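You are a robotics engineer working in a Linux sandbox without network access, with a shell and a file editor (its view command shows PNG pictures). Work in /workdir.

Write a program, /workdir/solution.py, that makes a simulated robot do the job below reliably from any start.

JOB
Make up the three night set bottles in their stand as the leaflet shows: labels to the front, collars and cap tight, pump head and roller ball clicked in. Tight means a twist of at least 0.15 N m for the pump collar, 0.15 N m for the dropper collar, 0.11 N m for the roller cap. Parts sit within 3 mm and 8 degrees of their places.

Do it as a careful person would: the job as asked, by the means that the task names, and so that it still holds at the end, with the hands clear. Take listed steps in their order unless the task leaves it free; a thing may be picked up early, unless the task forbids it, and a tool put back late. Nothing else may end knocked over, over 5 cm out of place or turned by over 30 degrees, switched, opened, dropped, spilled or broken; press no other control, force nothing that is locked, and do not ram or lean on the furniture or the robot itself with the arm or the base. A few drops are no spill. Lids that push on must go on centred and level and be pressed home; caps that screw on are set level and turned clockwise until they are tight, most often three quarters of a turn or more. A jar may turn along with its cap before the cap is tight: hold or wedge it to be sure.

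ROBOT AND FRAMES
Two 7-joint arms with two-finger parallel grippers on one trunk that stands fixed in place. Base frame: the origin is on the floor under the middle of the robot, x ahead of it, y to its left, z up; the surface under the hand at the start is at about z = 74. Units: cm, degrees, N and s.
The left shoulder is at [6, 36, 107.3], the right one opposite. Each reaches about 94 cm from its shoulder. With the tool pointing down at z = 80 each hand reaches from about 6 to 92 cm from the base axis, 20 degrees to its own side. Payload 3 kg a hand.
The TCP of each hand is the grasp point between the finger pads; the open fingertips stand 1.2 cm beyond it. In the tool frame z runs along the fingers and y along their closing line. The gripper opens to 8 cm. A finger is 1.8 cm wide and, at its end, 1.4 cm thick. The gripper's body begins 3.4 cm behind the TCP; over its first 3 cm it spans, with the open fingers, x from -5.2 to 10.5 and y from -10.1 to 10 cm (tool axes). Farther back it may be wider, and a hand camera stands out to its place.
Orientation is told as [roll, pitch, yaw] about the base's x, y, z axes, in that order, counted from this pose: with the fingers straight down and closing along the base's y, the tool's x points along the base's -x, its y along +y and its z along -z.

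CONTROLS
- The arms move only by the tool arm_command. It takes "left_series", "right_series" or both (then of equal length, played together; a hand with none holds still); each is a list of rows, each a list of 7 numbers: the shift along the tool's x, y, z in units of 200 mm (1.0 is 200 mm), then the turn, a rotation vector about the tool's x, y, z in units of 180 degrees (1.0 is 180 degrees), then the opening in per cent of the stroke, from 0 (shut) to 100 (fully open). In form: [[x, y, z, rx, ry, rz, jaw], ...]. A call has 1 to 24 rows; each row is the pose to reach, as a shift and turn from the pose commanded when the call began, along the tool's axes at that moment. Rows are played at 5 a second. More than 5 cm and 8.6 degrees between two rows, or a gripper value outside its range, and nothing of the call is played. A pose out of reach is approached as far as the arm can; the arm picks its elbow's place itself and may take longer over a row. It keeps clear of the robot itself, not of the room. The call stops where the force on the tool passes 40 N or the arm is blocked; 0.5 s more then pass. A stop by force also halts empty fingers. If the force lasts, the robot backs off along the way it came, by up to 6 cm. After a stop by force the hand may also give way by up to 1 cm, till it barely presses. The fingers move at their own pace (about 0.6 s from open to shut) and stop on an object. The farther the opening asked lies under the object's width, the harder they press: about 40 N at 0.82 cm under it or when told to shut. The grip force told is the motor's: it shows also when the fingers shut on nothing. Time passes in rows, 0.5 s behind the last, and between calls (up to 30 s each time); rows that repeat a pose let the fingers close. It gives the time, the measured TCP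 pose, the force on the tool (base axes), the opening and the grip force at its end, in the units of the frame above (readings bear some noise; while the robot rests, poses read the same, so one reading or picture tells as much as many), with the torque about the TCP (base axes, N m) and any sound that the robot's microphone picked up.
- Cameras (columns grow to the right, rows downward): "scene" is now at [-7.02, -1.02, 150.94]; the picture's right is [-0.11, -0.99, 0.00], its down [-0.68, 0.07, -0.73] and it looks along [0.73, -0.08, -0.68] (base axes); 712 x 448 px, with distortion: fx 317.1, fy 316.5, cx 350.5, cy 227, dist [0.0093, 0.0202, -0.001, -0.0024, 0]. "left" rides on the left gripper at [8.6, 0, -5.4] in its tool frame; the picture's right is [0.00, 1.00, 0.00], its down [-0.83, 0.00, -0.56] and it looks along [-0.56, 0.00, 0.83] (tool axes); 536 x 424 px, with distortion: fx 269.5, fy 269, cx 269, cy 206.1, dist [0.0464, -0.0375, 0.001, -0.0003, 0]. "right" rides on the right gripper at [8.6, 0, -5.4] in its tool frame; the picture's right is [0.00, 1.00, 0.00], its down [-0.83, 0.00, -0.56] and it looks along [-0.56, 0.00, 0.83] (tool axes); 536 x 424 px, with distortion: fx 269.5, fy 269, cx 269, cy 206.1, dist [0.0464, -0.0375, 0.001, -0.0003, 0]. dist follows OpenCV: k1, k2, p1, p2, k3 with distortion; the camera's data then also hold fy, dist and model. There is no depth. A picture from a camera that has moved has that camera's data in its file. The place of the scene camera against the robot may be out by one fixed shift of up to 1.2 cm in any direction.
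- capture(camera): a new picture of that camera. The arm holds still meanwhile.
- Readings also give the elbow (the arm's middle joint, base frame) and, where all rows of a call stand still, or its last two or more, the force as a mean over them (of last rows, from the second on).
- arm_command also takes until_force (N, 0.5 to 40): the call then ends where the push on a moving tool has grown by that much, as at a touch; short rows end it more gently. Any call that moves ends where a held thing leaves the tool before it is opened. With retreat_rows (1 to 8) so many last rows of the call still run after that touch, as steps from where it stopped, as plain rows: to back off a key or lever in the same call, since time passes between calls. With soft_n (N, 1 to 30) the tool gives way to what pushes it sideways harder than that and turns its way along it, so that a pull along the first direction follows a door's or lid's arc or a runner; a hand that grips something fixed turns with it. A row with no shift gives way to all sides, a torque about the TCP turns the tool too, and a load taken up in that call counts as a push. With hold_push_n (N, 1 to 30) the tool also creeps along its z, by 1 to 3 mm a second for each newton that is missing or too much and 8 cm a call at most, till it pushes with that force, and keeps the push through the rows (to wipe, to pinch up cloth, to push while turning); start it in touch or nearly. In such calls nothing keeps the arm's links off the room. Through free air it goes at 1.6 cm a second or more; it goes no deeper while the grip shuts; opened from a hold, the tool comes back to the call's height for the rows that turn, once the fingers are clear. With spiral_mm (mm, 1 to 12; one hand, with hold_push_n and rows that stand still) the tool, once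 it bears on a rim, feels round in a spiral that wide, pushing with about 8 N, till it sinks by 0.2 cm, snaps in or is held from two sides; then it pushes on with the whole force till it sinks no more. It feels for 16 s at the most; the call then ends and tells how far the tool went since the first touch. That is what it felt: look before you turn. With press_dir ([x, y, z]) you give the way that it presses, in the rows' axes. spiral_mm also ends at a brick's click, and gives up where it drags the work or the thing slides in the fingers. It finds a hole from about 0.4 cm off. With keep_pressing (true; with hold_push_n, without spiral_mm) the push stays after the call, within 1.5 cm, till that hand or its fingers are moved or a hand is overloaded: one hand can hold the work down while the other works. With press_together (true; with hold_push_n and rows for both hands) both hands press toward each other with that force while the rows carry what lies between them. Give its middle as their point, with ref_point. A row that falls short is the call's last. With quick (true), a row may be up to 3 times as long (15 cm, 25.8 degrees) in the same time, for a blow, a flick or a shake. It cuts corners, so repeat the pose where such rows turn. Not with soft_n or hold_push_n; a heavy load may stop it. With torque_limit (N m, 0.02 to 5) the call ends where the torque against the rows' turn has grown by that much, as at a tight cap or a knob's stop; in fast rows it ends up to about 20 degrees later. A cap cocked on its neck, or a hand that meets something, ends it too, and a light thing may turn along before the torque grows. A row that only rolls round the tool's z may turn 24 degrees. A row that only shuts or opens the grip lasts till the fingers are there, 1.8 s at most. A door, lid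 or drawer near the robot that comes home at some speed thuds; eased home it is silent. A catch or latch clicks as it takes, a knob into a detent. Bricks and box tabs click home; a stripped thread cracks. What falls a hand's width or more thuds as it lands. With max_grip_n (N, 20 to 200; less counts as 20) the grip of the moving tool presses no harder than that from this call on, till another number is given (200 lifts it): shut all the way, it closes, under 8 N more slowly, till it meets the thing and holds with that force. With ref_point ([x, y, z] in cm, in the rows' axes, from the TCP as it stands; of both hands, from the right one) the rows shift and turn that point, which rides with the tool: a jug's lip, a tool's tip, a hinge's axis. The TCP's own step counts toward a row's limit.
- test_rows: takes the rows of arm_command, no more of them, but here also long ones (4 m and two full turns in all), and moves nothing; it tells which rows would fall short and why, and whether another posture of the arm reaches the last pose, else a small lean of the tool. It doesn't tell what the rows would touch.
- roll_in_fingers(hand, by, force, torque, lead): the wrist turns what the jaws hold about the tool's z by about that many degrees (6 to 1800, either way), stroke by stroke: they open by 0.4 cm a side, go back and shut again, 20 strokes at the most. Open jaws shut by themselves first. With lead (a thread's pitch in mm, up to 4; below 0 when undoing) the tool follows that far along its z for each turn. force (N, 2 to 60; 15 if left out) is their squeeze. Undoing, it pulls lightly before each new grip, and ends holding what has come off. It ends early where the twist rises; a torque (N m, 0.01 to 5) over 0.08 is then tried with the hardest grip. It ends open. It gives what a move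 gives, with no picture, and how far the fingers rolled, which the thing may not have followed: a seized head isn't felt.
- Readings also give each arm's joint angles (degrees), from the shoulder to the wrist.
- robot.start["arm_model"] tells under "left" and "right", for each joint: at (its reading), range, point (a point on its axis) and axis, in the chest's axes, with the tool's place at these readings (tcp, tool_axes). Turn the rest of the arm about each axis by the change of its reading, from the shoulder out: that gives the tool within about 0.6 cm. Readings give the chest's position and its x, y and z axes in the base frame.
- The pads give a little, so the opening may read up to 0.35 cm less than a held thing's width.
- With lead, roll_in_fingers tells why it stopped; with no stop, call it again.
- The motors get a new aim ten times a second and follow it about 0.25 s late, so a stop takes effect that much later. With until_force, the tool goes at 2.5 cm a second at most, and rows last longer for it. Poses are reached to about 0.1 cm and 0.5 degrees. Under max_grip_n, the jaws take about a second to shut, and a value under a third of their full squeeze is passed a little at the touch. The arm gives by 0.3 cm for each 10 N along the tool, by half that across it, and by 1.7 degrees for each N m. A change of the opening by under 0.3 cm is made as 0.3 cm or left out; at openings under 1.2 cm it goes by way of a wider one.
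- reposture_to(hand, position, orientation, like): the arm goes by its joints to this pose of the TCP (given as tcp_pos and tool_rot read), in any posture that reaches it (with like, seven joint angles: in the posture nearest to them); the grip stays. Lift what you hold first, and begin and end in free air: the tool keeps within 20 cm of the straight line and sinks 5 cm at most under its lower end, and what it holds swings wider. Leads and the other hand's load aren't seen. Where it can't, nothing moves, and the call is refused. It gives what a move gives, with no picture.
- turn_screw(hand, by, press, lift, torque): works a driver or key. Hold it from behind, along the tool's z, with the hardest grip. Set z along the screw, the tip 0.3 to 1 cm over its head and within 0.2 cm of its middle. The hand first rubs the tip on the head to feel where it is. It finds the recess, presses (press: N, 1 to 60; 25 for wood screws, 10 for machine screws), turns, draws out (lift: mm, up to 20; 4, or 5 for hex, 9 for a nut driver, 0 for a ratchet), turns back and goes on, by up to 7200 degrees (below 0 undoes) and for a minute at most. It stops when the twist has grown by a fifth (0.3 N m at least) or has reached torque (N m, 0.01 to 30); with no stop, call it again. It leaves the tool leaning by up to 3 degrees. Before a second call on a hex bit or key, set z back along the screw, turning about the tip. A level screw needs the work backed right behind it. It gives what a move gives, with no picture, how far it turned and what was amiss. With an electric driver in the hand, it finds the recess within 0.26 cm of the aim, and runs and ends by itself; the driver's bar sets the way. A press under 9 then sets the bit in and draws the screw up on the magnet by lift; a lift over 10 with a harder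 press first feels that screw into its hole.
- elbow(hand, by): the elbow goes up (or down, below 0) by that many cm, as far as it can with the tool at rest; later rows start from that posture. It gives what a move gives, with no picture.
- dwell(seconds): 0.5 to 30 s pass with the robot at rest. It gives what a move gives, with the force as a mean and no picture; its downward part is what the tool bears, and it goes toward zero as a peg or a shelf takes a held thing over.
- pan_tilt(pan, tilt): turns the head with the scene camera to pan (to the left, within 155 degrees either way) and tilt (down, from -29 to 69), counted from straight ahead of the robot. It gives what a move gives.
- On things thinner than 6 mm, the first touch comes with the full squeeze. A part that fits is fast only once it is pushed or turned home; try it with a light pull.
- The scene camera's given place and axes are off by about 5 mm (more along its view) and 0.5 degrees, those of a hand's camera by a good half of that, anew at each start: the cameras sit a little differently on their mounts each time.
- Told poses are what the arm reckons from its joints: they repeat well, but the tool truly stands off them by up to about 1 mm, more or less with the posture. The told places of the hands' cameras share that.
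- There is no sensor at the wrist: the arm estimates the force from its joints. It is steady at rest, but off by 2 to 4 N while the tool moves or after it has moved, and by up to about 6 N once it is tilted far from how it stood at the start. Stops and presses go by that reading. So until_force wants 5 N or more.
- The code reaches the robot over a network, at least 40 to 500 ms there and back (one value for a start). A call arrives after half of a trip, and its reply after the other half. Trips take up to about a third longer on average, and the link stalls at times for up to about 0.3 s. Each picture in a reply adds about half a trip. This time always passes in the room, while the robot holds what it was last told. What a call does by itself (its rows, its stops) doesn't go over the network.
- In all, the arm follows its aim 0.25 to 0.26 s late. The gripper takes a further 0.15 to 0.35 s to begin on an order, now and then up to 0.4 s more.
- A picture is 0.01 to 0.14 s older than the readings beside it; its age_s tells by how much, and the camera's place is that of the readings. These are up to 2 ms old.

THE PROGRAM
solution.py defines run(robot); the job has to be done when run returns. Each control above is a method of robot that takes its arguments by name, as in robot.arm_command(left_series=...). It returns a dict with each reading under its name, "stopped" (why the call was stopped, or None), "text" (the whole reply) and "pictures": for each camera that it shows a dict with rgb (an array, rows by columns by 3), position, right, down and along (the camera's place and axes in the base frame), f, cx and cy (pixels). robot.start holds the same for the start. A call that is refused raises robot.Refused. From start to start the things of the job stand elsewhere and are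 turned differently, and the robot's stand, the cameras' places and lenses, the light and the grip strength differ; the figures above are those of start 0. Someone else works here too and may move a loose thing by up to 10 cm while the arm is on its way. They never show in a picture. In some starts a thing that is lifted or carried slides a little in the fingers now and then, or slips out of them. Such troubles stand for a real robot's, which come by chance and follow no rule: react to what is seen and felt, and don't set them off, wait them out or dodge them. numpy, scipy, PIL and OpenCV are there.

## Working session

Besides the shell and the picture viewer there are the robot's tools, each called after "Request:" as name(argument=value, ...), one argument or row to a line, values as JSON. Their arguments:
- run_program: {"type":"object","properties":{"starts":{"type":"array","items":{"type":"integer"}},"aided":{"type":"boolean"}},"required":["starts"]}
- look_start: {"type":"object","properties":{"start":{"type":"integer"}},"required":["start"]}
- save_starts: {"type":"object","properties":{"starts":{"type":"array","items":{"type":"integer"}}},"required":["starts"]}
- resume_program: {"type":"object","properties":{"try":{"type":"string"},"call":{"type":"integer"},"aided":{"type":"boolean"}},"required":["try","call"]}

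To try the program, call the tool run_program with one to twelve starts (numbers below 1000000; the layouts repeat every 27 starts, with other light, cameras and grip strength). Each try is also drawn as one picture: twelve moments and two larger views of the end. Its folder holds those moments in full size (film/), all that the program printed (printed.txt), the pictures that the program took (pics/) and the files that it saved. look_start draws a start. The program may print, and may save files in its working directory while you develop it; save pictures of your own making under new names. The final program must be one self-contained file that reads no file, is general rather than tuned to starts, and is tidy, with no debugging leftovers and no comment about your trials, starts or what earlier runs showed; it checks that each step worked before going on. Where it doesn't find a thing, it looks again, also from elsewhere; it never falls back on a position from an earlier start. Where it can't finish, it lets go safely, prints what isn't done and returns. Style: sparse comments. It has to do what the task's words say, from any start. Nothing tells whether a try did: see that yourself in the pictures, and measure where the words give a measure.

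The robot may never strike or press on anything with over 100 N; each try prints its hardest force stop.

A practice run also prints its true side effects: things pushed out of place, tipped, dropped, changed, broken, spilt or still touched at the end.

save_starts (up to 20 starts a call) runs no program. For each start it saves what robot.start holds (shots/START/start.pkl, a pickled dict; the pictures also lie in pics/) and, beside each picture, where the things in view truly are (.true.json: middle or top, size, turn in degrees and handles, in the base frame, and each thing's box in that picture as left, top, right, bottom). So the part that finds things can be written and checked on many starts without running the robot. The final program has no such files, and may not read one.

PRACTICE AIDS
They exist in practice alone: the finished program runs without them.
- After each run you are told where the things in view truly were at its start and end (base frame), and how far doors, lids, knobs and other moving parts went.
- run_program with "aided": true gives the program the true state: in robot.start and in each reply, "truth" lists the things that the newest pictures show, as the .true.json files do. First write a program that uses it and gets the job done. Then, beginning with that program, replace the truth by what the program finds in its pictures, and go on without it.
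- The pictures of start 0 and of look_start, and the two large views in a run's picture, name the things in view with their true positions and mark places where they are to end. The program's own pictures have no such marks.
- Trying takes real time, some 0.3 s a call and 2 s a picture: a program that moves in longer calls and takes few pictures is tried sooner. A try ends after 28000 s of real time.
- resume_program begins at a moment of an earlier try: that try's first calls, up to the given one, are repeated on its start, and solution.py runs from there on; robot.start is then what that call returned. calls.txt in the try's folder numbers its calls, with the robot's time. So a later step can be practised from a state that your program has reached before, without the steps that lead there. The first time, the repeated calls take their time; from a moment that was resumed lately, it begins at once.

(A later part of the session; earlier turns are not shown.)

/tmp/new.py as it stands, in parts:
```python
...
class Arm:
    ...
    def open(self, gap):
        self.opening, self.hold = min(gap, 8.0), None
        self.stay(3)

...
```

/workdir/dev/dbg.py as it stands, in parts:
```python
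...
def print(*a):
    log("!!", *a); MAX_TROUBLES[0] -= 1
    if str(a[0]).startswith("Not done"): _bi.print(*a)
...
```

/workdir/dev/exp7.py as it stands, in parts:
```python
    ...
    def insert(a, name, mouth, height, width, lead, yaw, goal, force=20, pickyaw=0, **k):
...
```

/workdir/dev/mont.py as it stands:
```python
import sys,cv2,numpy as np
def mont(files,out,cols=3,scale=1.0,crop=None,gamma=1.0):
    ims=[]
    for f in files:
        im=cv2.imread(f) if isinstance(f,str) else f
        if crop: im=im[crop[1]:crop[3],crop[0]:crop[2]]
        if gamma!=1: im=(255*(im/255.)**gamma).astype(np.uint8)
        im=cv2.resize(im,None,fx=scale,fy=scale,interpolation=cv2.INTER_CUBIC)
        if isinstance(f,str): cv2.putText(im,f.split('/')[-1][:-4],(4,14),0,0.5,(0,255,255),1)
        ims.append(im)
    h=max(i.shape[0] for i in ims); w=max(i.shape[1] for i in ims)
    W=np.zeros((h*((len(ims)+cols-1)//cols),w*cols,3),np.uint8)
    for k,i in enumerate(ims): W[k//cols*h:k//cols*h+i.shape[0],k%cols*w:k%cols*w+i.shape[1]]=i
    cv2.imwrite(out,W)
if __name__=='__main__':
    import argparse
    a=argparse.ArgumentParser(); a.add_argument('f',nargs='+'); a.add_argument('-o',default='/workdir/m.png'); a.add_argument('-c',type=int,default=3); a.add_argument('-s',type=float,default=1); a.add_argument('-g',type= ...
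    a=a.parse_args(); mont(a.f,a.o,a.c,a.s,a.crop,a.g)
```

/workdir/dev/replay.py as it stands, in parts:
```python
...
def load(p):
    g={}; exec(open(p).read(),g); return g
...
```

Request:
run_program(
  starts=[112,113,114,115,116,117,118,119,120,121,122,123],
)

```text
start 112: the program ran to its end; ended at 1687 s after 1023 calls; force stops 1, the hardest at 40 N; side effects: none; picture: runs/095_start112/film.png
truly, at the start (base frame, cm): bottle stand middle [73.7, -6.0, 75.4], turned -92.0 degrees; lotion bottle middle [77.2, 22.6, 79.4], turned -80.0 degrees; serum bottle middle [76.4, -25.6, 78.4], turned -110.0 degrees; eye gel bottle middle [76.5, 12.2, 78.0], turned -106.0 degrees; pump stem middle [78.2, 29.1, 79.8], turned -94.0 degrees; dropper pipette middle [76.9, -42.6, 79.2], turned -90.0 degrees; pump collar middle [70.4, 25.6, 75.3], turned -94.0 degrees; pump head middle [70.0, 16.4, 75.3], turned -24.0 degrees; dropper collar middle [69.4, -29.1, 75.3], turned -90.0 degrees; roller ball middle [69.9, -42.6, 75.7], turned -90.0 degrees; roller cap middle [73.4, -35.1, 76.0], turned -90.0 degrees; right serum tray middle [73.4, -33.1, 77.3], turned -90.0 degrees
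truly, at the end (base frame, cm): bottle stand middle [66.8, -4.9, 75.4], turned -92.0 degrees; lotion bottle middle [67.0, 1.5, 79.8], turned -92.0 degrees; serum bottle middle [66.8, -4.9, 78.8], turned -93.0 degrees; eye gel bottle middle [66.6, -10.9, 78.4], turned -92.0 degrees; pump stem middle [67.1, 1.5, 82.2], turned 50.0 degrees; dropper pipette middle [66.8, -4.9, 81.4], turned -50.0 degrees; pump collar middle [67.0, 1.5, 84.5], turned 87.0 degrees; pump head middle [66.4, 1.5, 87.2], turned -95.0 degrees; dropper collar middle [66.8, -4.9, 82.5], turned 139.0 degrees; roller cap middle [66.6, -10.9, 82.4], turned 147.0 degrees; right serum tray middle [73.4, -33.1, 77.3], turned -90.0 degrees
the pump head has moved
the pump head is no longer where it was

start 113: the program ran to its end; ended at 2023 s after 1367 calls; force stops 0; side effects: none; picture: runs/095_start113/film.png
truly, at the start (base frame, cm): bottle stand middle [73.5, 4.0, 75.4], turned -88.0 degrees; lotion bottle middle [77.5, 33.8, 79.4], turned -82.0 degrees; serum bottle middle [77.1, -13.9, 78.4], turned -108.0 degrees; eye gel bottle middle [76.4, 23.4, 78.0], turned -108.0 degrees; pump stem middle [78.6, 40.3, 79.8], turned -96.0 degrees; dropper pipette middle [78.2, -30.9, 79.2], turned -88.0 degrees; pump collar middle [70.8, 37.0, 75.3], turned -96.0 degrees; pump head middle [70.1, 27.9, 75.3], turned -26.0 degrees; dropper collar middle [70.2, -17.6, 75.3], turned -88.0 degrees; roller ball middle [71.2, -31.1, 75.7], turned -88.0 degrees; roller cap middle [74.4, -23.5, 76.0], turned -88.0 degrees; right serum tray middle [74.3, -21.5, 77.3], turned -88.0 degrees; left serum tray middle [74.2, 31.2, 78.2], turned -96.0 degrees
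truly, at the end (base frame, cm): bottle stand middle [71.6, 3.7, 75.4], turned -89.0 degrees; lotion bottle middle [71.5, 10.1, 79.8], turned -89.0 degrees; serum bottle middle [71.6, 3.7, 78.8], turned -88.0 degrees; eye gel bottle middle [71.7, -2.3, 78.4], turned -89.0 degrees; pump stem middle [71.6, 10.1, 82.2], turned 54.0 degrees; dropper pipette middle [71.6, 3.7, 81.4], turned -41.0 degrees; pump collar middle [71.5, 10.1, 84.5], turned -64.0 degrees; pump head middle [70.8, 10.1, 87.2], turned -91.0 degrees; dropper collar middle [71.6, 3.7, 82.5], turned 132.0 degrees; roller cap middle [71.7, -2.3, 82.4], turned 49.0 degrees; left serum tray middle [74.2, 31.2, 78.2], turned -96.0 degrees

start 114: the program ran to its end; ended at 1449 s after 820 calls; force stops 0; side effects: none; picture: runs/095_start114/film.png
truly, at the start (base frame, cm): bottle stand middle [78.5, -5.5, 75.4], turned -84.0 degrees; lotion bottle middle [81.0, 24.5, 79.4], turned -76.0 degrees; serum bottle middle [82.8, -24.9, 78.4], turned -118.0 degrees; eye gel bottle middle [81.0, 14.0, 78.0], turned -102.0 degrees; pump stem middle [81.5, 31.0, 79.8], turned -90.0 degrees; dropper pipette middle [81.1, -41.8, 79.2], turned -98.0 degrees; pump collar middle [74.0, 27.0, 75.3], turned -90.0 degrees; pump head middle [74.3, 17.8, 75.3], turned -20.0 degrees; dropper collar middle [75.4, -27.4, 75.3], turned -98.0 degrees; roller ball middle [74.1, -40.9, 75.7], turned -98.0 degrees; roller cap middle [78.6, -33.9, 76.0], turned -98.0 degrees; left serum tray middle [78.0, 21.5, 78.2], turned -90.0 degrees; right serum tray middle [78.9, -31.9, 77.3], turned -98.0 degrees
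truly, at the end (base frame, cm): bottle stand middle [66.1, -3.1, 75.4], turned -85.0 degrees; lotion bottle middle [65.6, 3.3, 79.8], turned -84.0 degrees; serum bottle middle [66.1, -3.1, 78.8], turned -86.0 degrees; eye gel bottle middle [66.6, -9.1, 78.4], turned -86.0 degrees; pump stem middle [65.7, 3.3, 82.2], turned -142.0 degrees; dropper pipette middle [66.1, -3.1, 81.4], turned -63.0 degrees; pump collar middle [65.6, 3.3, 84.5], turned 125.0 degrees; pump head middle [64.9, 3.2, 87.2], turned -86.0 degrees; dropper collar middle [66.1, -3.1, 82.5], turned 137.0 degrees; roller cap middle [66.6, -9.1, 82.4], turned 57.0 degrees

start 115: the program ran to its end; ended at 1271 s after 794 calls; force stops 0; side effects: none; picture: runs/095_start115/film.png
truly, at the start (base frame, cm): bottle stand middle [80.0, -10.0, 75.4], turned -90.0 degrees; lotion bottle middle [82.1, 19.4, 79.4], turned -77.0 degrees; serum bottle middle [81.3, -30.2, 78.4], turned -100.0 degrees; eye gel bottle middle [81.9, 8.9, 78.0], turned -103.0 degrees; pump stem middle [82.7, 25.9, 79.8], turned -91.0 degrees; dropper pipette middle [84.8, -46.8, 79.2], turned -80.0 degrees; pump collar middle [75.1, 22.0, 75.3], turned -91.0 degrees; pump head middle [75.2, 12.8, 75.3], turned -21.0 degrees; dropper collar middle [75.0, -34.9, 75.3], turned -80.0 degrees; roller ball middle [77.9, -48.1, 75.7], turned -80.0 degrees; roller cap middle [80.0, -40.1, 76.0], turned -80.0 degrees; left serum tray middle [79.0, 16.5, 78.2], turned -91.0 degrees; right serum tray middle [79.7, -38.1, 77.3], turned -80.0 degrees
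truly, at the end (base frame, cm): bottle stand middle [66.1, -5.0, 75.4], turned -90.0 degrees; lotion bottle middle [66.1, 1.4, 79.8], turned -88.0 degrees; serum bottle middle [66.0, -5.0, 78.8], turned -91.0 degrees; eye gel bottle middle [66.0, -11.0, 78.4], turned -90.0 degrees; pump stem middle [66.2, 1.4, 82.2], turned 176.0 degrees; dropper pipette middle [66.1, -5.0, 81.4], turned -127.0 degrees; pump collar middle [66.1, 1.4, 84.5], turned 119.0 degrees; pump head middle [65.4, 1.4, 87.2], turned -90.0 degrees; dropper collar middle [66.0, -5.0, 82.5], turned 136.0 degrees; roller cap middle [66.0, -11.0, 82.4], turned 145.0 degrees; right serum tray middle [79.6, -38.0, 77.3], turned -80.0 degrees

start 116: the program ran to its end; ended at 1225 s after 701 calls; force stops 0; side effects: none; picture: runs/095_start116/film.png
truly, at the start (base frame, cm): bottle stand middle [75.0, -5.0, 75.4], turned -90.0 degrees; lotion bottle middle [76.7, 24.4, 79.4], turned -79.0 degrees; serum bottle middle [77.2, -27.5, 78.4], turned -112.0 degrees; eye gel bottle middle [76.2, 13.9, 78.0], turned -105.0 degrees; pump stem middle [77.5, 30.8, 79.8], turned -93.0 degrees; dropper pipette middle [77.2, -44.5, 79.2], turned -92.0 degrees; pump collar middle [69.8, 27.2, 75.3], turned -93.0 degrees; pump head middle [69.6, 18.0, 75.3], turned -23.0 degrees; dropper collar middle [70.1, -30.8, 75.3], turned -92.0 degrees; roller cap middle [73.9, -36.9, 76.0], turned -92.0 degrees; left serum tray middle [73.5, 21.5, 78.2], turned -93.0 degrees
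truly, at the end (base frame, cm): bottle stand middle [67.5, -3.4, 75.4], turned -94.0 degrees; lotion bottle middle [67.9, 3.1, 79.8], turned -94.0 degrees; serum bottle middle [67.5, -3.3, 78.8], turned -94.0 degrees; eye gel bottle middle [67.1, -9.3, 78.4], turned -94.0 degrees; pump stem middle [68.1, 3.0, 82.2], turned 115.0 degrees; dropper pipette middle [67.5, -3.4, 81.4], turned -141.0 degrees; pump collar middle [67.9, 3.1, 84.5], turned 8.0 degrees; pump head middle [67.3, 3.1, 87.2], turned -96.0 degrees; dropper collar middle [67.5, -3.3, 82.5], turned 134.0 degrees; roller cap middle [67.1, -9.3, 82.4], turned 144.0 degrees; right serum tray middle [74.0, -34.9, 77.3], turned -92.0 degrees
the stand has moved

start 117: the program ran to its end; ended at 1412 s after 824 calls; force stops 0; side effects: none; picture: runs/095_start117/film.png
truly, at the start (base frame, cm): bottle stand middle [74.7, -5.7, 75.4], turned -92.0 degrees; lotion bottle middle [81.0, 24.5, 79.4], turned -76.0 degrees; serum bottle middle [81.5, -26.2, 78.4], turned -113.0 degrees; eye gel bottle middle [81.0, 14.0, 78.0], turned -102.0 degrees; pump stem middle [81.5, 31.0, 79.8], turned -90.0 degrees; dropper pipette middle [81.2, -43.2, 79.2], turned -93.0 degrees; pump collar middle [74.0, 27.0, 75.3], turned -90.0 degrees; pump head middle [74.3, 17.8, 75.3], turned -20.0 degrees; dropper collar middle [74.4, -29.4, 75.3], turned -93.0 degrees; roller ball middle [74.2, -42.9, 75.7], turned -93.0 degrees; roller cap middle [78.1, -35.6, 76.0], turned -93.0 degrees; left serum tray middle [78.0, 21.5, 78.2], turned -90.0 degrees; right serum tray middle [78.2, -33.6, 77.3], turned -93.0 degrees
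truly, at the end (base frame, cm): bottle stand middle [67.8, -3.5, 75.4], turned -93.0 degrees; lotion bottle middle [68.1, 2.8, 79.8], turned -93.0 degrees; serum bottle middle [67.8, -3.6, 78.8], turned -93.0 degrees; eye gel bottle middle [67.5, -9.5, 78.4], turned -93.0 degrees; pump stem middle [68.2, 2.8, 82.2], turned 162.0 degrees; dropper pipette middle [67.8, -3.6, 81.4], turned -67.0 degrees; pump collar middle [68.1, 2.8, 84.5], turned 55.0 degrees; pump head middle [67.5, 2.9, 87.2], turned -96.0 degrees; dropper collar middle [67.8, -3.6, 82.5], turned 135.0 degrees; roller cap middle [67.5, -9.5, 82.4], turned 144.0 degrees; right serum tray middle [78.2, -33.6, 77.3], turned -93.0 degrees

start 118: the program ran to its end; ended at 1652 s after 815 calls; force stops 0; side effects: none; picture: runs/095_start118/film.png
truly, at the start (base frame, cm): bottle stand middle [76.4, -4.9, 75.4], turned -101.0 degrees; lotion bottle middle [81.0, 24.5, 79.4], turned -76.0 degrees; serum bottle middle [83.0, -25.3, 78.4], turned -111.0 degrees; eye gel bottle middle [81.0, 14.0, 78.0], turned -102.0 degrees; pump stem middle [81.5, 31.0, 79.8], turned -90.0 degrees; dropper pipette middle [83.1, -42.3, 79.2], turned -91.0 degrees; pump collar middle [74.0, 27.0, 75.3], turned -90.0 degrees; pump head middle [74.2, 17.8, 75.3], turned -20.0 degrees; dropper collar middle [75.9, -28.7, 75.3], turned -91.0 degrees; roller ball middle [76.1, -42.2, 75.7], turned -91.0 degrees; roller cap middle [79.8, -34.7, 76.0], turned -91.0 degrees; left serum tray middle [78.0, 21.5, 78.2], turned -90.0 degrees; right serum tray middle [79.8, -32.7, 77.3], turned -91.0 degrees
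truly, at the end (base frame, cm): bottle stand middle [68.5, -3.8, 75.4], turned -101.0 degrees; lotion bottle middle [69.8, 2.4, 79.8], turned -101.0 degrees; serum bottle middle [68.5, -3.8, 78.8], turned -102.0 degrees; eye gel bottle middle [67.4, -9.7, 78.4], turned -103.0 degrees; pump stem middle [69.9, 2.4, 82.2], turned -126.0 degrees; dropper pipette middle [68.5, -3.8, 81.4], turned -61.0 degrees; pump collar middle [69.8, 2.4, 84.5], turned 96.0 degrees; pump head middle [69.1, 2.6, 87.2], turned -104.0 degrees; dropper collar middle [68.5, -3.8, 82.5], turned 127.0 degrees; roller cap middle [67.4, -9.7, 82.4], turned 121.0 degrees

start 119: the program ran to its end; ended at 1335 s after 754 calls; force stops 0; side effects: none; picture: runs/095_start119/film.png
truly, at the start (base frame, cm): bottle stand middle [78.2, 4.2, 75.4], turned -86.0 degrees; lotion bottle middle [81.0, 34.5, 79.4], turned -76.0 degrees; serum bottle middle [80.8, -14.3, 78.4], turned -109.0 degrees; eye gel bottle middle [81.0, 24.0, 78.0], turned -102.0 degrees; pump stem middle [81.5, 41.0, 79.8], turned -90.0 degrees; dropper pipette middle [81.5, -31.3, 79.2], turned -89.0 degrees; pump collar middle [74.0, 37.0, 75.3], turned -90.0 degrees; pump head middle [74.3, 27.8, 75.3], turned -20.0 degrees; dropper collar middle [73.9, -17.9, 75.3], turned -89.0 degrees; roller ball middle [74.5, -31.4, 75.7], turned -89.0 degrees; roller cap middle [77.9, -23.9, 76.0], turned -89.0 degrees; left serum tray middle [78.0, 31.5, 78.2], turned -90.0 degrees; right serum tray middle [77.9, -21.9, 77.3], turned -89.0 degrees
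truly, at the end (base frame, cm): bottle stand middle [71.1, 4.2, 75.4], turned -86.0 degrees; lotion bottle middle [70.6, 10.7, 79.8], turned -86.0 degrees; serum bottle middle [71.1, 4.2, 78.8], turned -86.0 degrees; eye gel bottle middle [71.5, -1.7, 78.4], turned -88.0 degrees; pump stem middle [70.7, 10.6, 82.2], turned 71.0 degrees; dropper pipette middle [71.1, 4.2, 81.4], turned -138.0 degrees; pump collar middle [70.6, 10.7, 84.5], turned 101.0 degrees; pump head middle [69.9, 10.6, 87.2], turned -87.0 degrees; dropper collar middle [71.1, 4.2, 82.5], turned 145.0 degrees; roller cap middle [71.5, -1.7, 82.4], turned 62.0 degrees; left serum tray middle [78.0, 31.5, 78.2], turned -90.0 degrees

start 120: the program ran to its end; ended at 1739 s after 1012 calls; force stops 0; side effects: none; picture: runs/095_start120/film.png
truly, at the start (base frame, cm): bottle stand middle [75.0, 5.0, 75.4], turned -90.0 degrees; lotion bottle middle [76.0, 34.5, 79.4], turned -76.0 degrees; serum bottle middle [78.6, -15.3, 78.4], turned -113.0 degrees; eye gel bottle middle [76.0, 24.0, 78.0], turned -102.0 degrees; pump stem middle [76.5, 41.0, 79.8], turned -90.0 degrees; dropper pipette middle [78.4, -32.3, 79.2], turned -93.0 degrees; pump collar middle [69.0, 37.0, 75.3], turned -90.0 degrees; pump head middle [69.3, 27.8, 75.3], turned -20.0 degrees; dropper collar middle [71.5, -18.5, 75.3], turned -93.0 degrees; roller ball middle [71.4, -32.0, 75.7], turned -93.0 degrees; roller cap middle [75.2, -24.7, 76.0], turned -93.0 degrees; left serum tray middle [73.0, 31.5, 78.2], turned -90.0 degrees; right serum tray middle [75.3, -22.7, 77.3], turned -93.0 degrees
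truly, at the end (base frame, cm): bottle stand middle [72.0, 3.0, 75.4], turned -90.0 degrees; lotion bottle middle [72.1, 9.4, 79.8], turned -90.0 degrees; serum bottle middle [72.0, 3.0, 78.8], turned -91.0 degrees; eye gel bottle middle [71.9, -3.0, 78.4], turned -90.0 degrees; pump stem middle [72.2, 9.4, 82.2], turned -175.0 degrees; dropper pipette middle [72.0, 3.0, 81.4], turned -142.0 degrees; pump collar middle [72.1, 9.4, 84.5], turned -120.0 degrees; pump head middle [71.4, 9.4, 87.2], turned -90.0 degrees; dropper collar middle [72.0, 3.0, 82.5], turned 139.0 degrees; roller cap middle [71.9, -3.0, 82.4], turned 147.0 degrees; left serum tray middle [73.0, 31.5, 78.2], turned -90.0 degrees

start 121: the program ran to its end; ended at 1281 s after 697 calls; force stops 0; side effects: none; picture: runs/095_start121/film.png
truly, at the start (base frame, cm): bottle stand middle [72.2, 5.5, 75.4], turned -86.0 degrees; lotion bottle middle [76.0, 34.5, 79.4], turned -76.0 degrees; serum bottle middle [75.9, -15.3, 78.4], turned -97.0 degrees; eye gel bottle middle [76.0, 24.0, 78.0], turned -102.0 degrees; pump stem middle [76.5, 41.0, 79.8], turned -90.0 degrees; dropper pipette middle [80.3, -31.7, 79.2], turned -77.0 degrees; pump collar middle [69.0, 37.0, 75.3], turned -90.0 degrees; pump head middle [69.3, 27.8, 75.3], turned -20.0 degrees; dropper collar middle [69.9, -20.3, 75.3], turned -77.0 degrees; roller ball middle [73.5, -33.3, 75.7], turned -77.0 degrees; roller cap middle [75.2, -25.2, 76.0], turned -77.0 degrees; left serum tray middle [73.0, 31.5, 78.2], turned -90.0 degrees; right serum tray middle [74.7, -23.2, 77.3], turned -77.0 degrees
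truly, at the end (base frame, cm): bottle stand middle [72.2, 5.5, 75.4], turned -86.0 degrees; lotion bottle middle [71.7, 11.9, 79.8], turned -86.0 degrees; serum bottle middle [72.2, 5.5, 78.8], turned -88.0 degrees; eye gel bottle middle [72.6, -0.4, 78.4], turned -86.0 degrees; pump stem middle [71.9, 11.9, 82.2], turned -169.0 degrees; dropper pipette middle [72.2, 5.6, 81.4], turned -122.0 degrees; pump collar middle [71.7, 11.9, 84.5], turned 69.0 degrees; pump head middle [71.1, 11.9, 87.2], turned -89.0 degrees; dropper collar middle [72.2, 5.5, 82.5], turned 157.0 degrees; roller cap middle [72.6, -0.4, 82.4], turned 62.0 degrees; left serum tray middle [73.0, 31.5, 78.2], turned -90.0 degrees

start 122: the program ran to its end; ended at 1467 s after 783 calls; force stops 0; side effects: none; picture: runs/095_start122/film.png
truly, at the start (base frame, cm): bottle stand middle [72.0, -9.2, 75.4], turned -91.0 degrees; lotion bottle middle [76.0, 19.5, 79.4], turned -76.0 degrees; serum bottle middle [79.0, -29.2, 78.4], turned -116.0 degrees; eye gel bottle middle [76.0, 9.0, 78.0], turned -102.0 degrees; pump stem middle [76.5, 26.0, 79.8], turned -90.0 degrees; dropper pipette middle [77.8, -46.2, 79.2], turned -96.0 degrees; pump collar middle [69.0, 22.0, 75.3], turned -90.0 degrees; pump head middle [69.2, 12.8, 75.3], turned -20.0 degrees; dropper collar middle [71.7, -32.0, 75.3], turned -96.0 degrees; roller ball middle [70.9, -45.5, 75.7], turned -96.0 degrees; roller cap middle [75.1, -38.4, 76.0], turned -96.0 degrees; right serum tray middle [75.3, -36.4, 77.3], turned -96.0 degrees
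truly, at the end (base frame, cm): bottle stand middle [64.1, -8.2, 75.4], turned -91.0 degrees; lotion bottle middle [64.2, -1.8, 79.8], turned -90.0 degrees; serum bottle middle [64.1, -8.2, 78.8], turned -93.0 degrees; eye gel bottle middle [63.9, -14.2, 78.4], turned -91.0 degrees; pump stem middle [64.4, -1.8, 82.2], turned -137.0 degrees; dropper pipette middle [64.1, -8.2, 81.4], turned -57.0 degrees; pump collar middle [64.2, -1.8, 84.5], turned 91.0 degrees; pump head middle [63.6, -1.8, 87.2], turned -93.0 degrees; dropper collar middle [64.1, -8.2, 82.5], turned 115.0 degrees; roller cap middle [63.9, -14.2, 82.4], turned 143.0 degrees; right serum tray middle [75.3, -36.5, 77.3], turned -96.0 degrees

start 123: the program ran to its end; ended at 1573 s after 1041 calls; force stops 0; side effects: none; picture: runs/095_start123/film.png
truly, at the start (base frame, cm): bottle stand middle [74.3, 4.6, 75.4], turned -87.0 degrees; lotion bottle middle [75.6, 33.3, 79.4], turned -74.0 degrees; serum bottle middle [77.7, -14.8, 78.4], turned -108.0 degrees; eye gel bottle middle [75.9, 22.8, 78.0], turned -100.0 degrees; pump stem middle [75.8, 39.8, 79.8], turned -88.0 degrees; dropper pipette middle [78.9, -31.7, 79.2], turned -88.0 degrees; pump collar middle [68.5, 35.6, 75.3], turned -88.0 degrees; pump head middle [69.0, 26.4, 75.3], turned -18.0 degrees; dropper collar middle [70.9, -18.6, 75.3], turned -88.0 degrees; roller ball middle [72.0, -32.0, 75.7], turned -88.0 degrees; roller cap middle [75.1, -24.4, 76.0], turned -88.0 degrees; left serum tray middle [72.7, 30.2, 78.2], turned -88.0 degrees; right serum tray middle [75.0, -22.4, 77.3], turned -88.0 degrees
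truly, at the end (base frame, cm): bottle stand middle [64.6, 5.2, 75.4], turned -99.0 degrees; lotion bottle middle [65.6, 11.6, 79.8], turned -99.0 degrees; serum bottle middle [64.7, 5.2, 78.8], turned -99.0 degrees; eye gel bottle middle [63.7, -0.7, 78.4], turned -101.0 degrees; pump stem middle [65.8, 11.5, 82.2], turned 20.0 degrees; dropper pipette middle [64.7, 5.2, 81.4], turned -55.0 degrees; pump collar middle [65.6, 11.6, 84.5], turned -69.0 degrees; pump head middle [65.0, 11.7, 87.2], turned -100.0 degrees; dropper collar middle [64.7, 5.2, 82.5], turned 132.0 degrees; roller cap middle [63.7, -0.7, 82.4], turned 126.0 degrees; left serum tray middle [72.7, 30.2, 78.2], turned -88.0 degrees
the stand has moved
```

```bash
cd /workdir; cmp solution.py runs/095_start123/solution.py && echo same-file
python - <<'EOF'
import numpy as np,glob,cv2,sys
# end truth copied from the run's reply: stand, lotion, serum, gel, stem, pipette, pump collar, head, dropper collar, cap
D={112:[(66.8,-4.9,75.4,-92),(67.0,1.5,79.8,-92),(66.8,-4.9,78.8,-93),(66.6,-10.9,78.4,-92),(67.1,1.5,82.2),(66.8,-4.9,81.4),(67.0,1.5,84.5),(66.4,1.5,87.2,-95),(66.8,-4.9,82.5),(66.6,-10.9,82.4)],
113:[(71.6,3.7,75.4,-89),(71.5,10.1,79.8,-89),(71.6,3.7,78.8,-88),(71.7,-2.3,78.4,-89),(71.6,10.1,82.2),(71.6,3.7,81.4),(71.5,10.1,84.5),(70.8,10.1,87.2,-91),(71.6,3.7,82.5),(71.7,-2.3,82.4)],
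114:[(66.1,-3.1,75.4,-85),(65.6,3.3,79.8,-84),(66.1,-3.1,78.8,-86),(66.6,-9.1,78.4,-86),(65.7,3.3,82.2),(66.1,-3.1,81.4),(65.6,3.3,84.5),(64.9,3.2,87.2,-86),(66.1,-3.1,82.5),(66.6,-9.1,82.4)],
115:[(66.1,-5.0,75.4,-90),(66.1,1.4,79.8,-88),(66.0,-5.0,78.8,-91),(66.0,-11.0,78.4,-90),(66.2,1.4,82.2),(66.1,-5.0,81.4),(66.1,1.4,84.5),(65.4,1.4,87.2,-90),(66.0,-5.0,82.5),(66.0,-11.0,82.4)],
116:[(67.5,-3.4,75.4,-94),(67.9,3.1,79.8,-94),(67.5,-3.3,78.8,-94),(67.1,-9.3,78.4,-94),(68.1,3.0,82.2),(67.5,-3.4,81.4),(67.9,3.1,84.5),(67.3,3.1,87.2,-96),(67.5,-3.3,82.5),(67.1,-9.3,82.4)],
117:[(67.8,-3.5,75.4,-93),(68.1,2.8,79.8,-93),(67.8,-3.6,78.8,-93),(67.5,-9.5,78.4,-93),(68.2,2.8,82.2),(67.8,-3.6,81.4),(68.1,2.8,84.5),(67.5,2.9,87.2,-96),(67.8,-3.6,82.5),(67.5,-9.5,82.4)],
118:[(68.5,-3.8,75.4,-101),(69.8,2.4,79.8,-101),(68.5,-3.8,78.8,-102),(67.4,-9.7,78.4,-103),(69.9,2.4,82.2),(68.5,-3.8,81.4),(69.8,2.4,84.5),(69.1,2.6,87.2,-104),(68.5,-3.8,82.5),(67.4,-9.7,82.4)],
119:[(71.1,4.2,75.4,-86),(70.6,10.7,79.8,-86),(71.1,4.2,78.8,-86),(71.5,-1.7,78.4,-88),(70.7,10.6,82.2),(71.1,4.2,81.4),(70.6,10.7,84.5),(69.9,10.6,87.2,-87),(71.1,4.2,82.5),(71.5,-1.7,82.4)],
120:[(72.0,3.0,75.4,-90),(72.1,9.4,79.8,-90),(72.0,3.0,78.8,-91),(71.9,-3.0,78.4,-90),(72.2,9.4,82.2),(72.0,3.0,81.4),(72.1,9.4,84.5),(71.4,9.4,87.2,-90),(72.0,3.0,82.5),(71.9,-3.0,82.4)],
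121:[(72.2,5.5,75.4,-86),(71.7,11.9,79.8,-86),(72.2,5.5,78.8,-88),(72.6,-0.4,78.4,-86),(71.9,11.9,82.2),(72.2,5.6,81.4),(71.7,11.9,84.5),(71.1,11.9,87.2,-89),(72.2,5.5,82.5),(72.6,-0.4,82.4)],
122:[(64.1,-8.2,75.4,-91),(64.2,-1.8,79.8,-90),(64.1,-8.2,78.8,-93),(63.9,-14.2,78.4,-91),(64.4,-1.8,82.2),(64.1,-8.2,81.4),(64.2,-1.8,84.5),(63.6,-1.8,87.2,-93),(64.1,-8.2,82.5),(63.9,-14.2,82.4)],
123:[(64.6,5.2,75.4,-99),(65.6,11.6,79.8,-99),(64.7,5.2,78.8,-99),(63.7,-0.7,78.4,-101),(65.8,11.5,82.2),(64.7,5.2,81.4),(65.6,11.6,84.5),(65.0,11.7,87.2,-100),(64.7,5.2,82.5),(63.7,-0.7,82.4)]}
L=[('lotion',-6.4,0,79.8),('serum',0,0,78.8),('gel',6,0,78.4),('stem',-6.4,0,82.2),('pipette',0,0,81.4),('pcollar',-6.4,0,84.5),('head',-6.4,-.75,87.2),('dcollar',0,0,82.5),('cap',6,0,82.4)]
for n,(s,*P) in D.items():
    a=np.radians(s[3]); R=np.array([[np.cos(a),-np.sin(a)],[np.sin(a),np.cos(a)]])
    e=[(np.linalg.norm(np.r_[np.array(p[:2])-s[:2]-R@l[1:3],p[2]-l[3]]),l[0]) for p,l in zip(P,L)]
    print(n,'worst %.1f mm (%s)'%(10*max(e)[0],max(e)[1]),'worst turn',max(abs(p[3]-s[3]) for p in P if len(p)>3))
sys.path.insert(0,'dev')
from mont import mont
ims=[]
for n in D:
    fs=sorted(glob.glob(f'runs/095_start{n}/pics/*_[lr]*.png'),key=lambda f:int(f.split('/')[-1].split('_')[0]))
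    im=cv2.rotate(cv2.imread(fs[-1]),cv2.ROTATE_180)[130:424,90:500].copy()
    cv2.putText(im,f'{n} '+fs[-1].split('/')[-1][:-4],(4,14),0,.5,(0,255,255)); ims.append(im)
mont(ims,'m.png',4,1.0,gamma=.7)
EOF
grep -v -E "^[0-9]+ [0-9.]+ s (arm_command|capture|pan_tilt)$" runs/095_start112/calls.txt | head; for n in 116 123; do ls runs/095_start$n/pics | grep png | sort -n | sed -n 14,32p | tr '\n' ' '; echo; done
```

```text
same-file
112 worst 1.3 mm (head) worst turn 3
113 worst 1.1 mm (stem) worst turn 2
114 worst 1.6 mm (stem) worst turn 1
115 worst 1.0 mm (stem) worst turn 2
116 worst 1.5 mm (stem) worst turn 2
117 worst 1.2 mm (head) worst turn 3
118 worst 2.0 mm (stem) worst turn 3
119 worst 1.3 mm (pcollar) worst turn 2
120 worst 2.0 mm (stem) worst turn 1
121 worst 1.5 mm (stem) worst turn 3
122 worst 1.9 mm (stem) worst turn 2
123 worst 2.0 mm (stem) worst turn 2
031_left.png 033_left.png 036_left.png 042_right.png 044_right.png 047_right.png 049_right.png 052_right.png 054_right.png 056_right.png 059_right.png 061_right.png 063_right.png 071_right.png 079_right.png 083_left.png 086_left.png 088_left.png 090_left.png 
032_left.png 035_left.png 038_left.png 041_left.png 043_left.png 046_left.png 048_left.png 051_left.png 053_left.png 056_left.png 058_left.png 061_left.png 063_left.png 071_left.png 082_left.png 085_left.png 087_left.png 090_left.png 092_left.png 
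```

View /workdir/m.png

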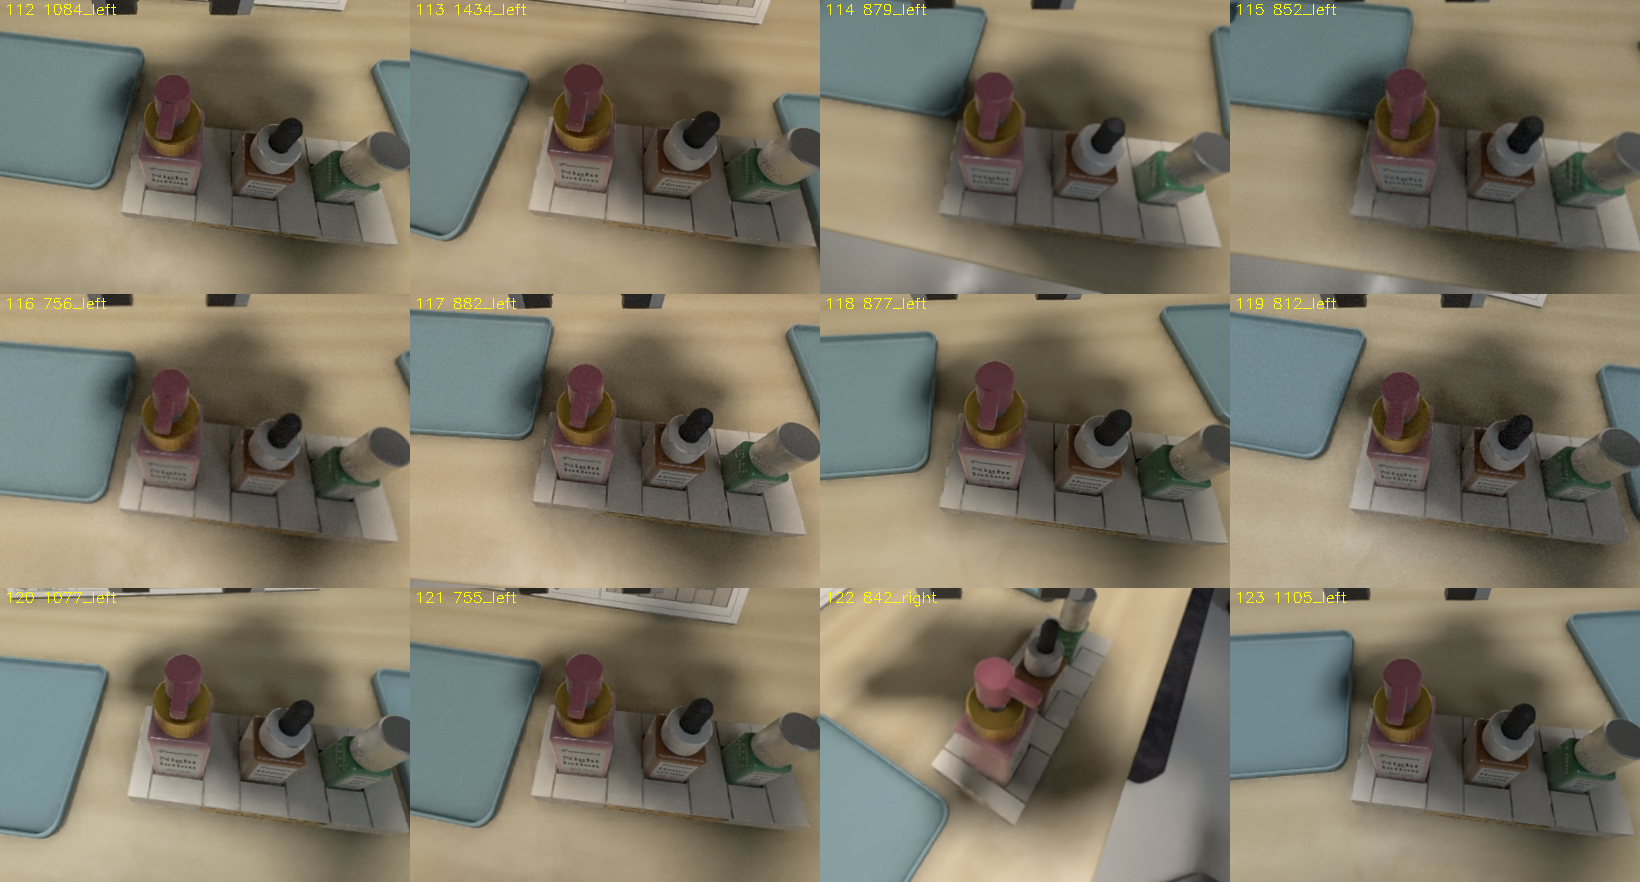

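```bash
cd /workdir; python - <<'EOF'
import glob,json,numpy as np,sys
sys.path.insert(0,'dev')
from mont import mont
def pics(n): return sorted(glob.glob(f'runs/095_start{n}/pics/*_[lr]*.png'),key=lambda f:int(f.split('/')[-1].split('_')[0]))
def eye(f): return np.array(json.load(open(f[:-3]+'json'))['position'])
sel=[]
for n,ids in ((116,(49,52)),(123,(48,51))):
    sel+=[f for f in pics(n) if int(f.split('/')[-1].split('_')[0]) in ids]
P=pics(112); k=next(i for i,f in enumerate(P) if np.linalg.norm(eye(f)-(70,16.4,76))<13.5); sel+=P[k-1:k+1]
mont(sel,'m.png',3,.85,gamma=.7)
# arm calls between two pictures around the two click-in presses
for n in (112,117,120):
    P=pics(n); N=[int(f.split('/')[-1].split('_')[0]) for f in P]
    print(n,[(P[i].split('/')[-1][:-4],N[i+1]-N[i]-1,round(float(eye(P[i])[2]))) for i in range(len(P)-1) if N[i+1]-N[i]>6 and 90<eye(P[i])[2]<99.5 and N[i]>300][-22:])
EOF
```

```text
112 [('439_left', 14, 94), ('454_left', 6, 94), ('497_left', 8, 94), ('545_left', 6, 94), ('566_left', 9, 98), ('597_left', 8, 94), ('606_left', 32, 94), ('639_left', 7, 91), ('647_left', 9, 91), ('657_left', 9, 91), ('667_left', 8, 91), ('676_left', 8, 91), ('685_left', 12, 91), ('745_left', 7, 97), ('762_left', 8, 96), ('784_right', 7, 92), ('792_right', 12, 99), ('827_right', 10, 95), ('840_right', 9, 96), ('960_right', 8, 93), ('988_right', 8, 93), ('999_right', 9, 96)]
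117 [('305_left', 8, 93), ('316_left', 17, 98), ('361_left', 8, 95), ('393_left', 10, 94), ('420_left', 33, 95), ('454_left', 8, 91), ('463_left', 9, 91), ('473_left', 8, 91), ('482_left', 9, 91), ('492_left', 7, 91), ('500_left', 11, 91), ('531_left', 13, 97), ('563_right', 7, 92), ('571_right', 10, 99), ('602_right', 8, 94), ('614_right', 9, 96), ('743_right', 10, 93), ('777_right', 7, 90), ('787_right', 11, 96)]
120 [('462_left', 10, 94), ('509_left', 9, 94), ('519_left', 7, 94), ('554_left', 12, 94), ('571_left', 9, 94), ('613_left', 31, 94), ('645_left', 8, 91), ('654_left', 7, 91), ('662_left', 8, 91), ('671_left', 9, 91), ('681_left', 8, 91), ('690_left', 7, 91), ('698_left', 8, 91), ('707_left', 9, 91), ('737_left', 9, 97), ('765_right', 7, 92), ('773_right', 8, 99), ('803_right', 8, 94), ('814_right', 12, 96), ('941_right', 10, 93), ('972_right', 10, 93), ('985_right', 10, 96)]
```

View /workdir/m.png

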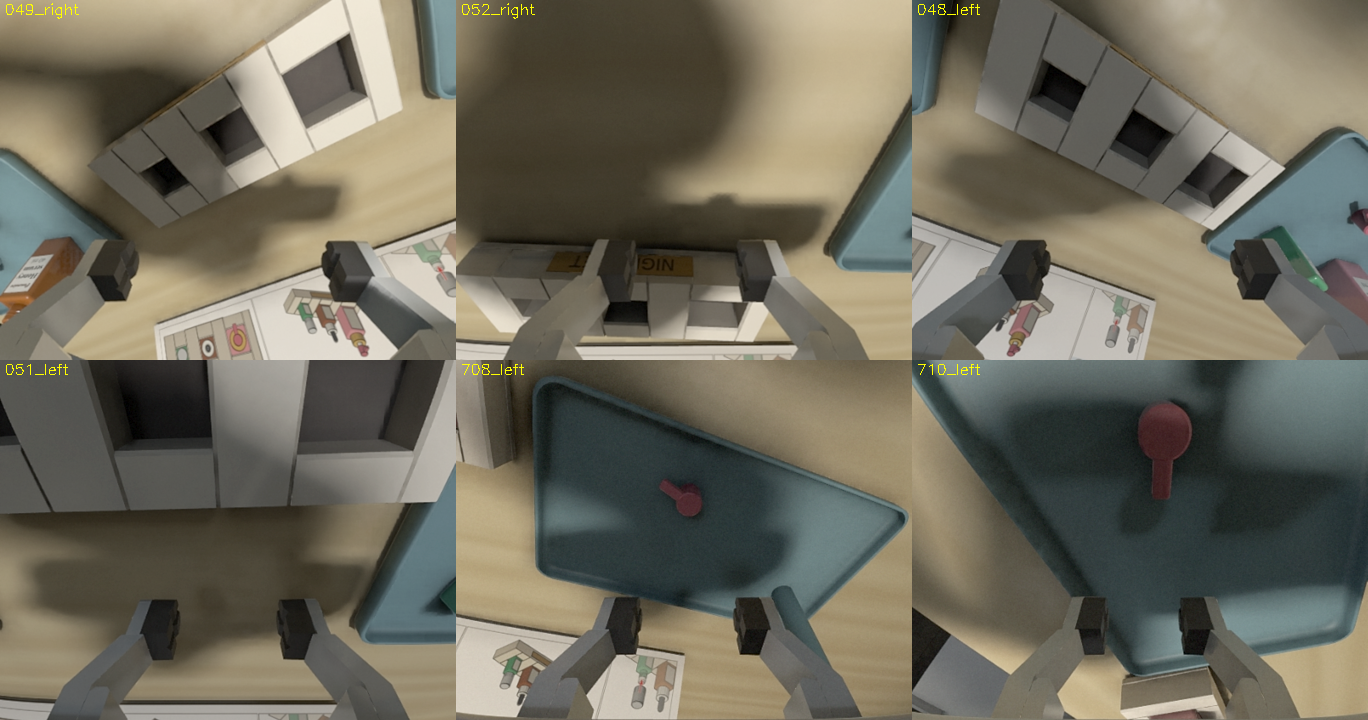

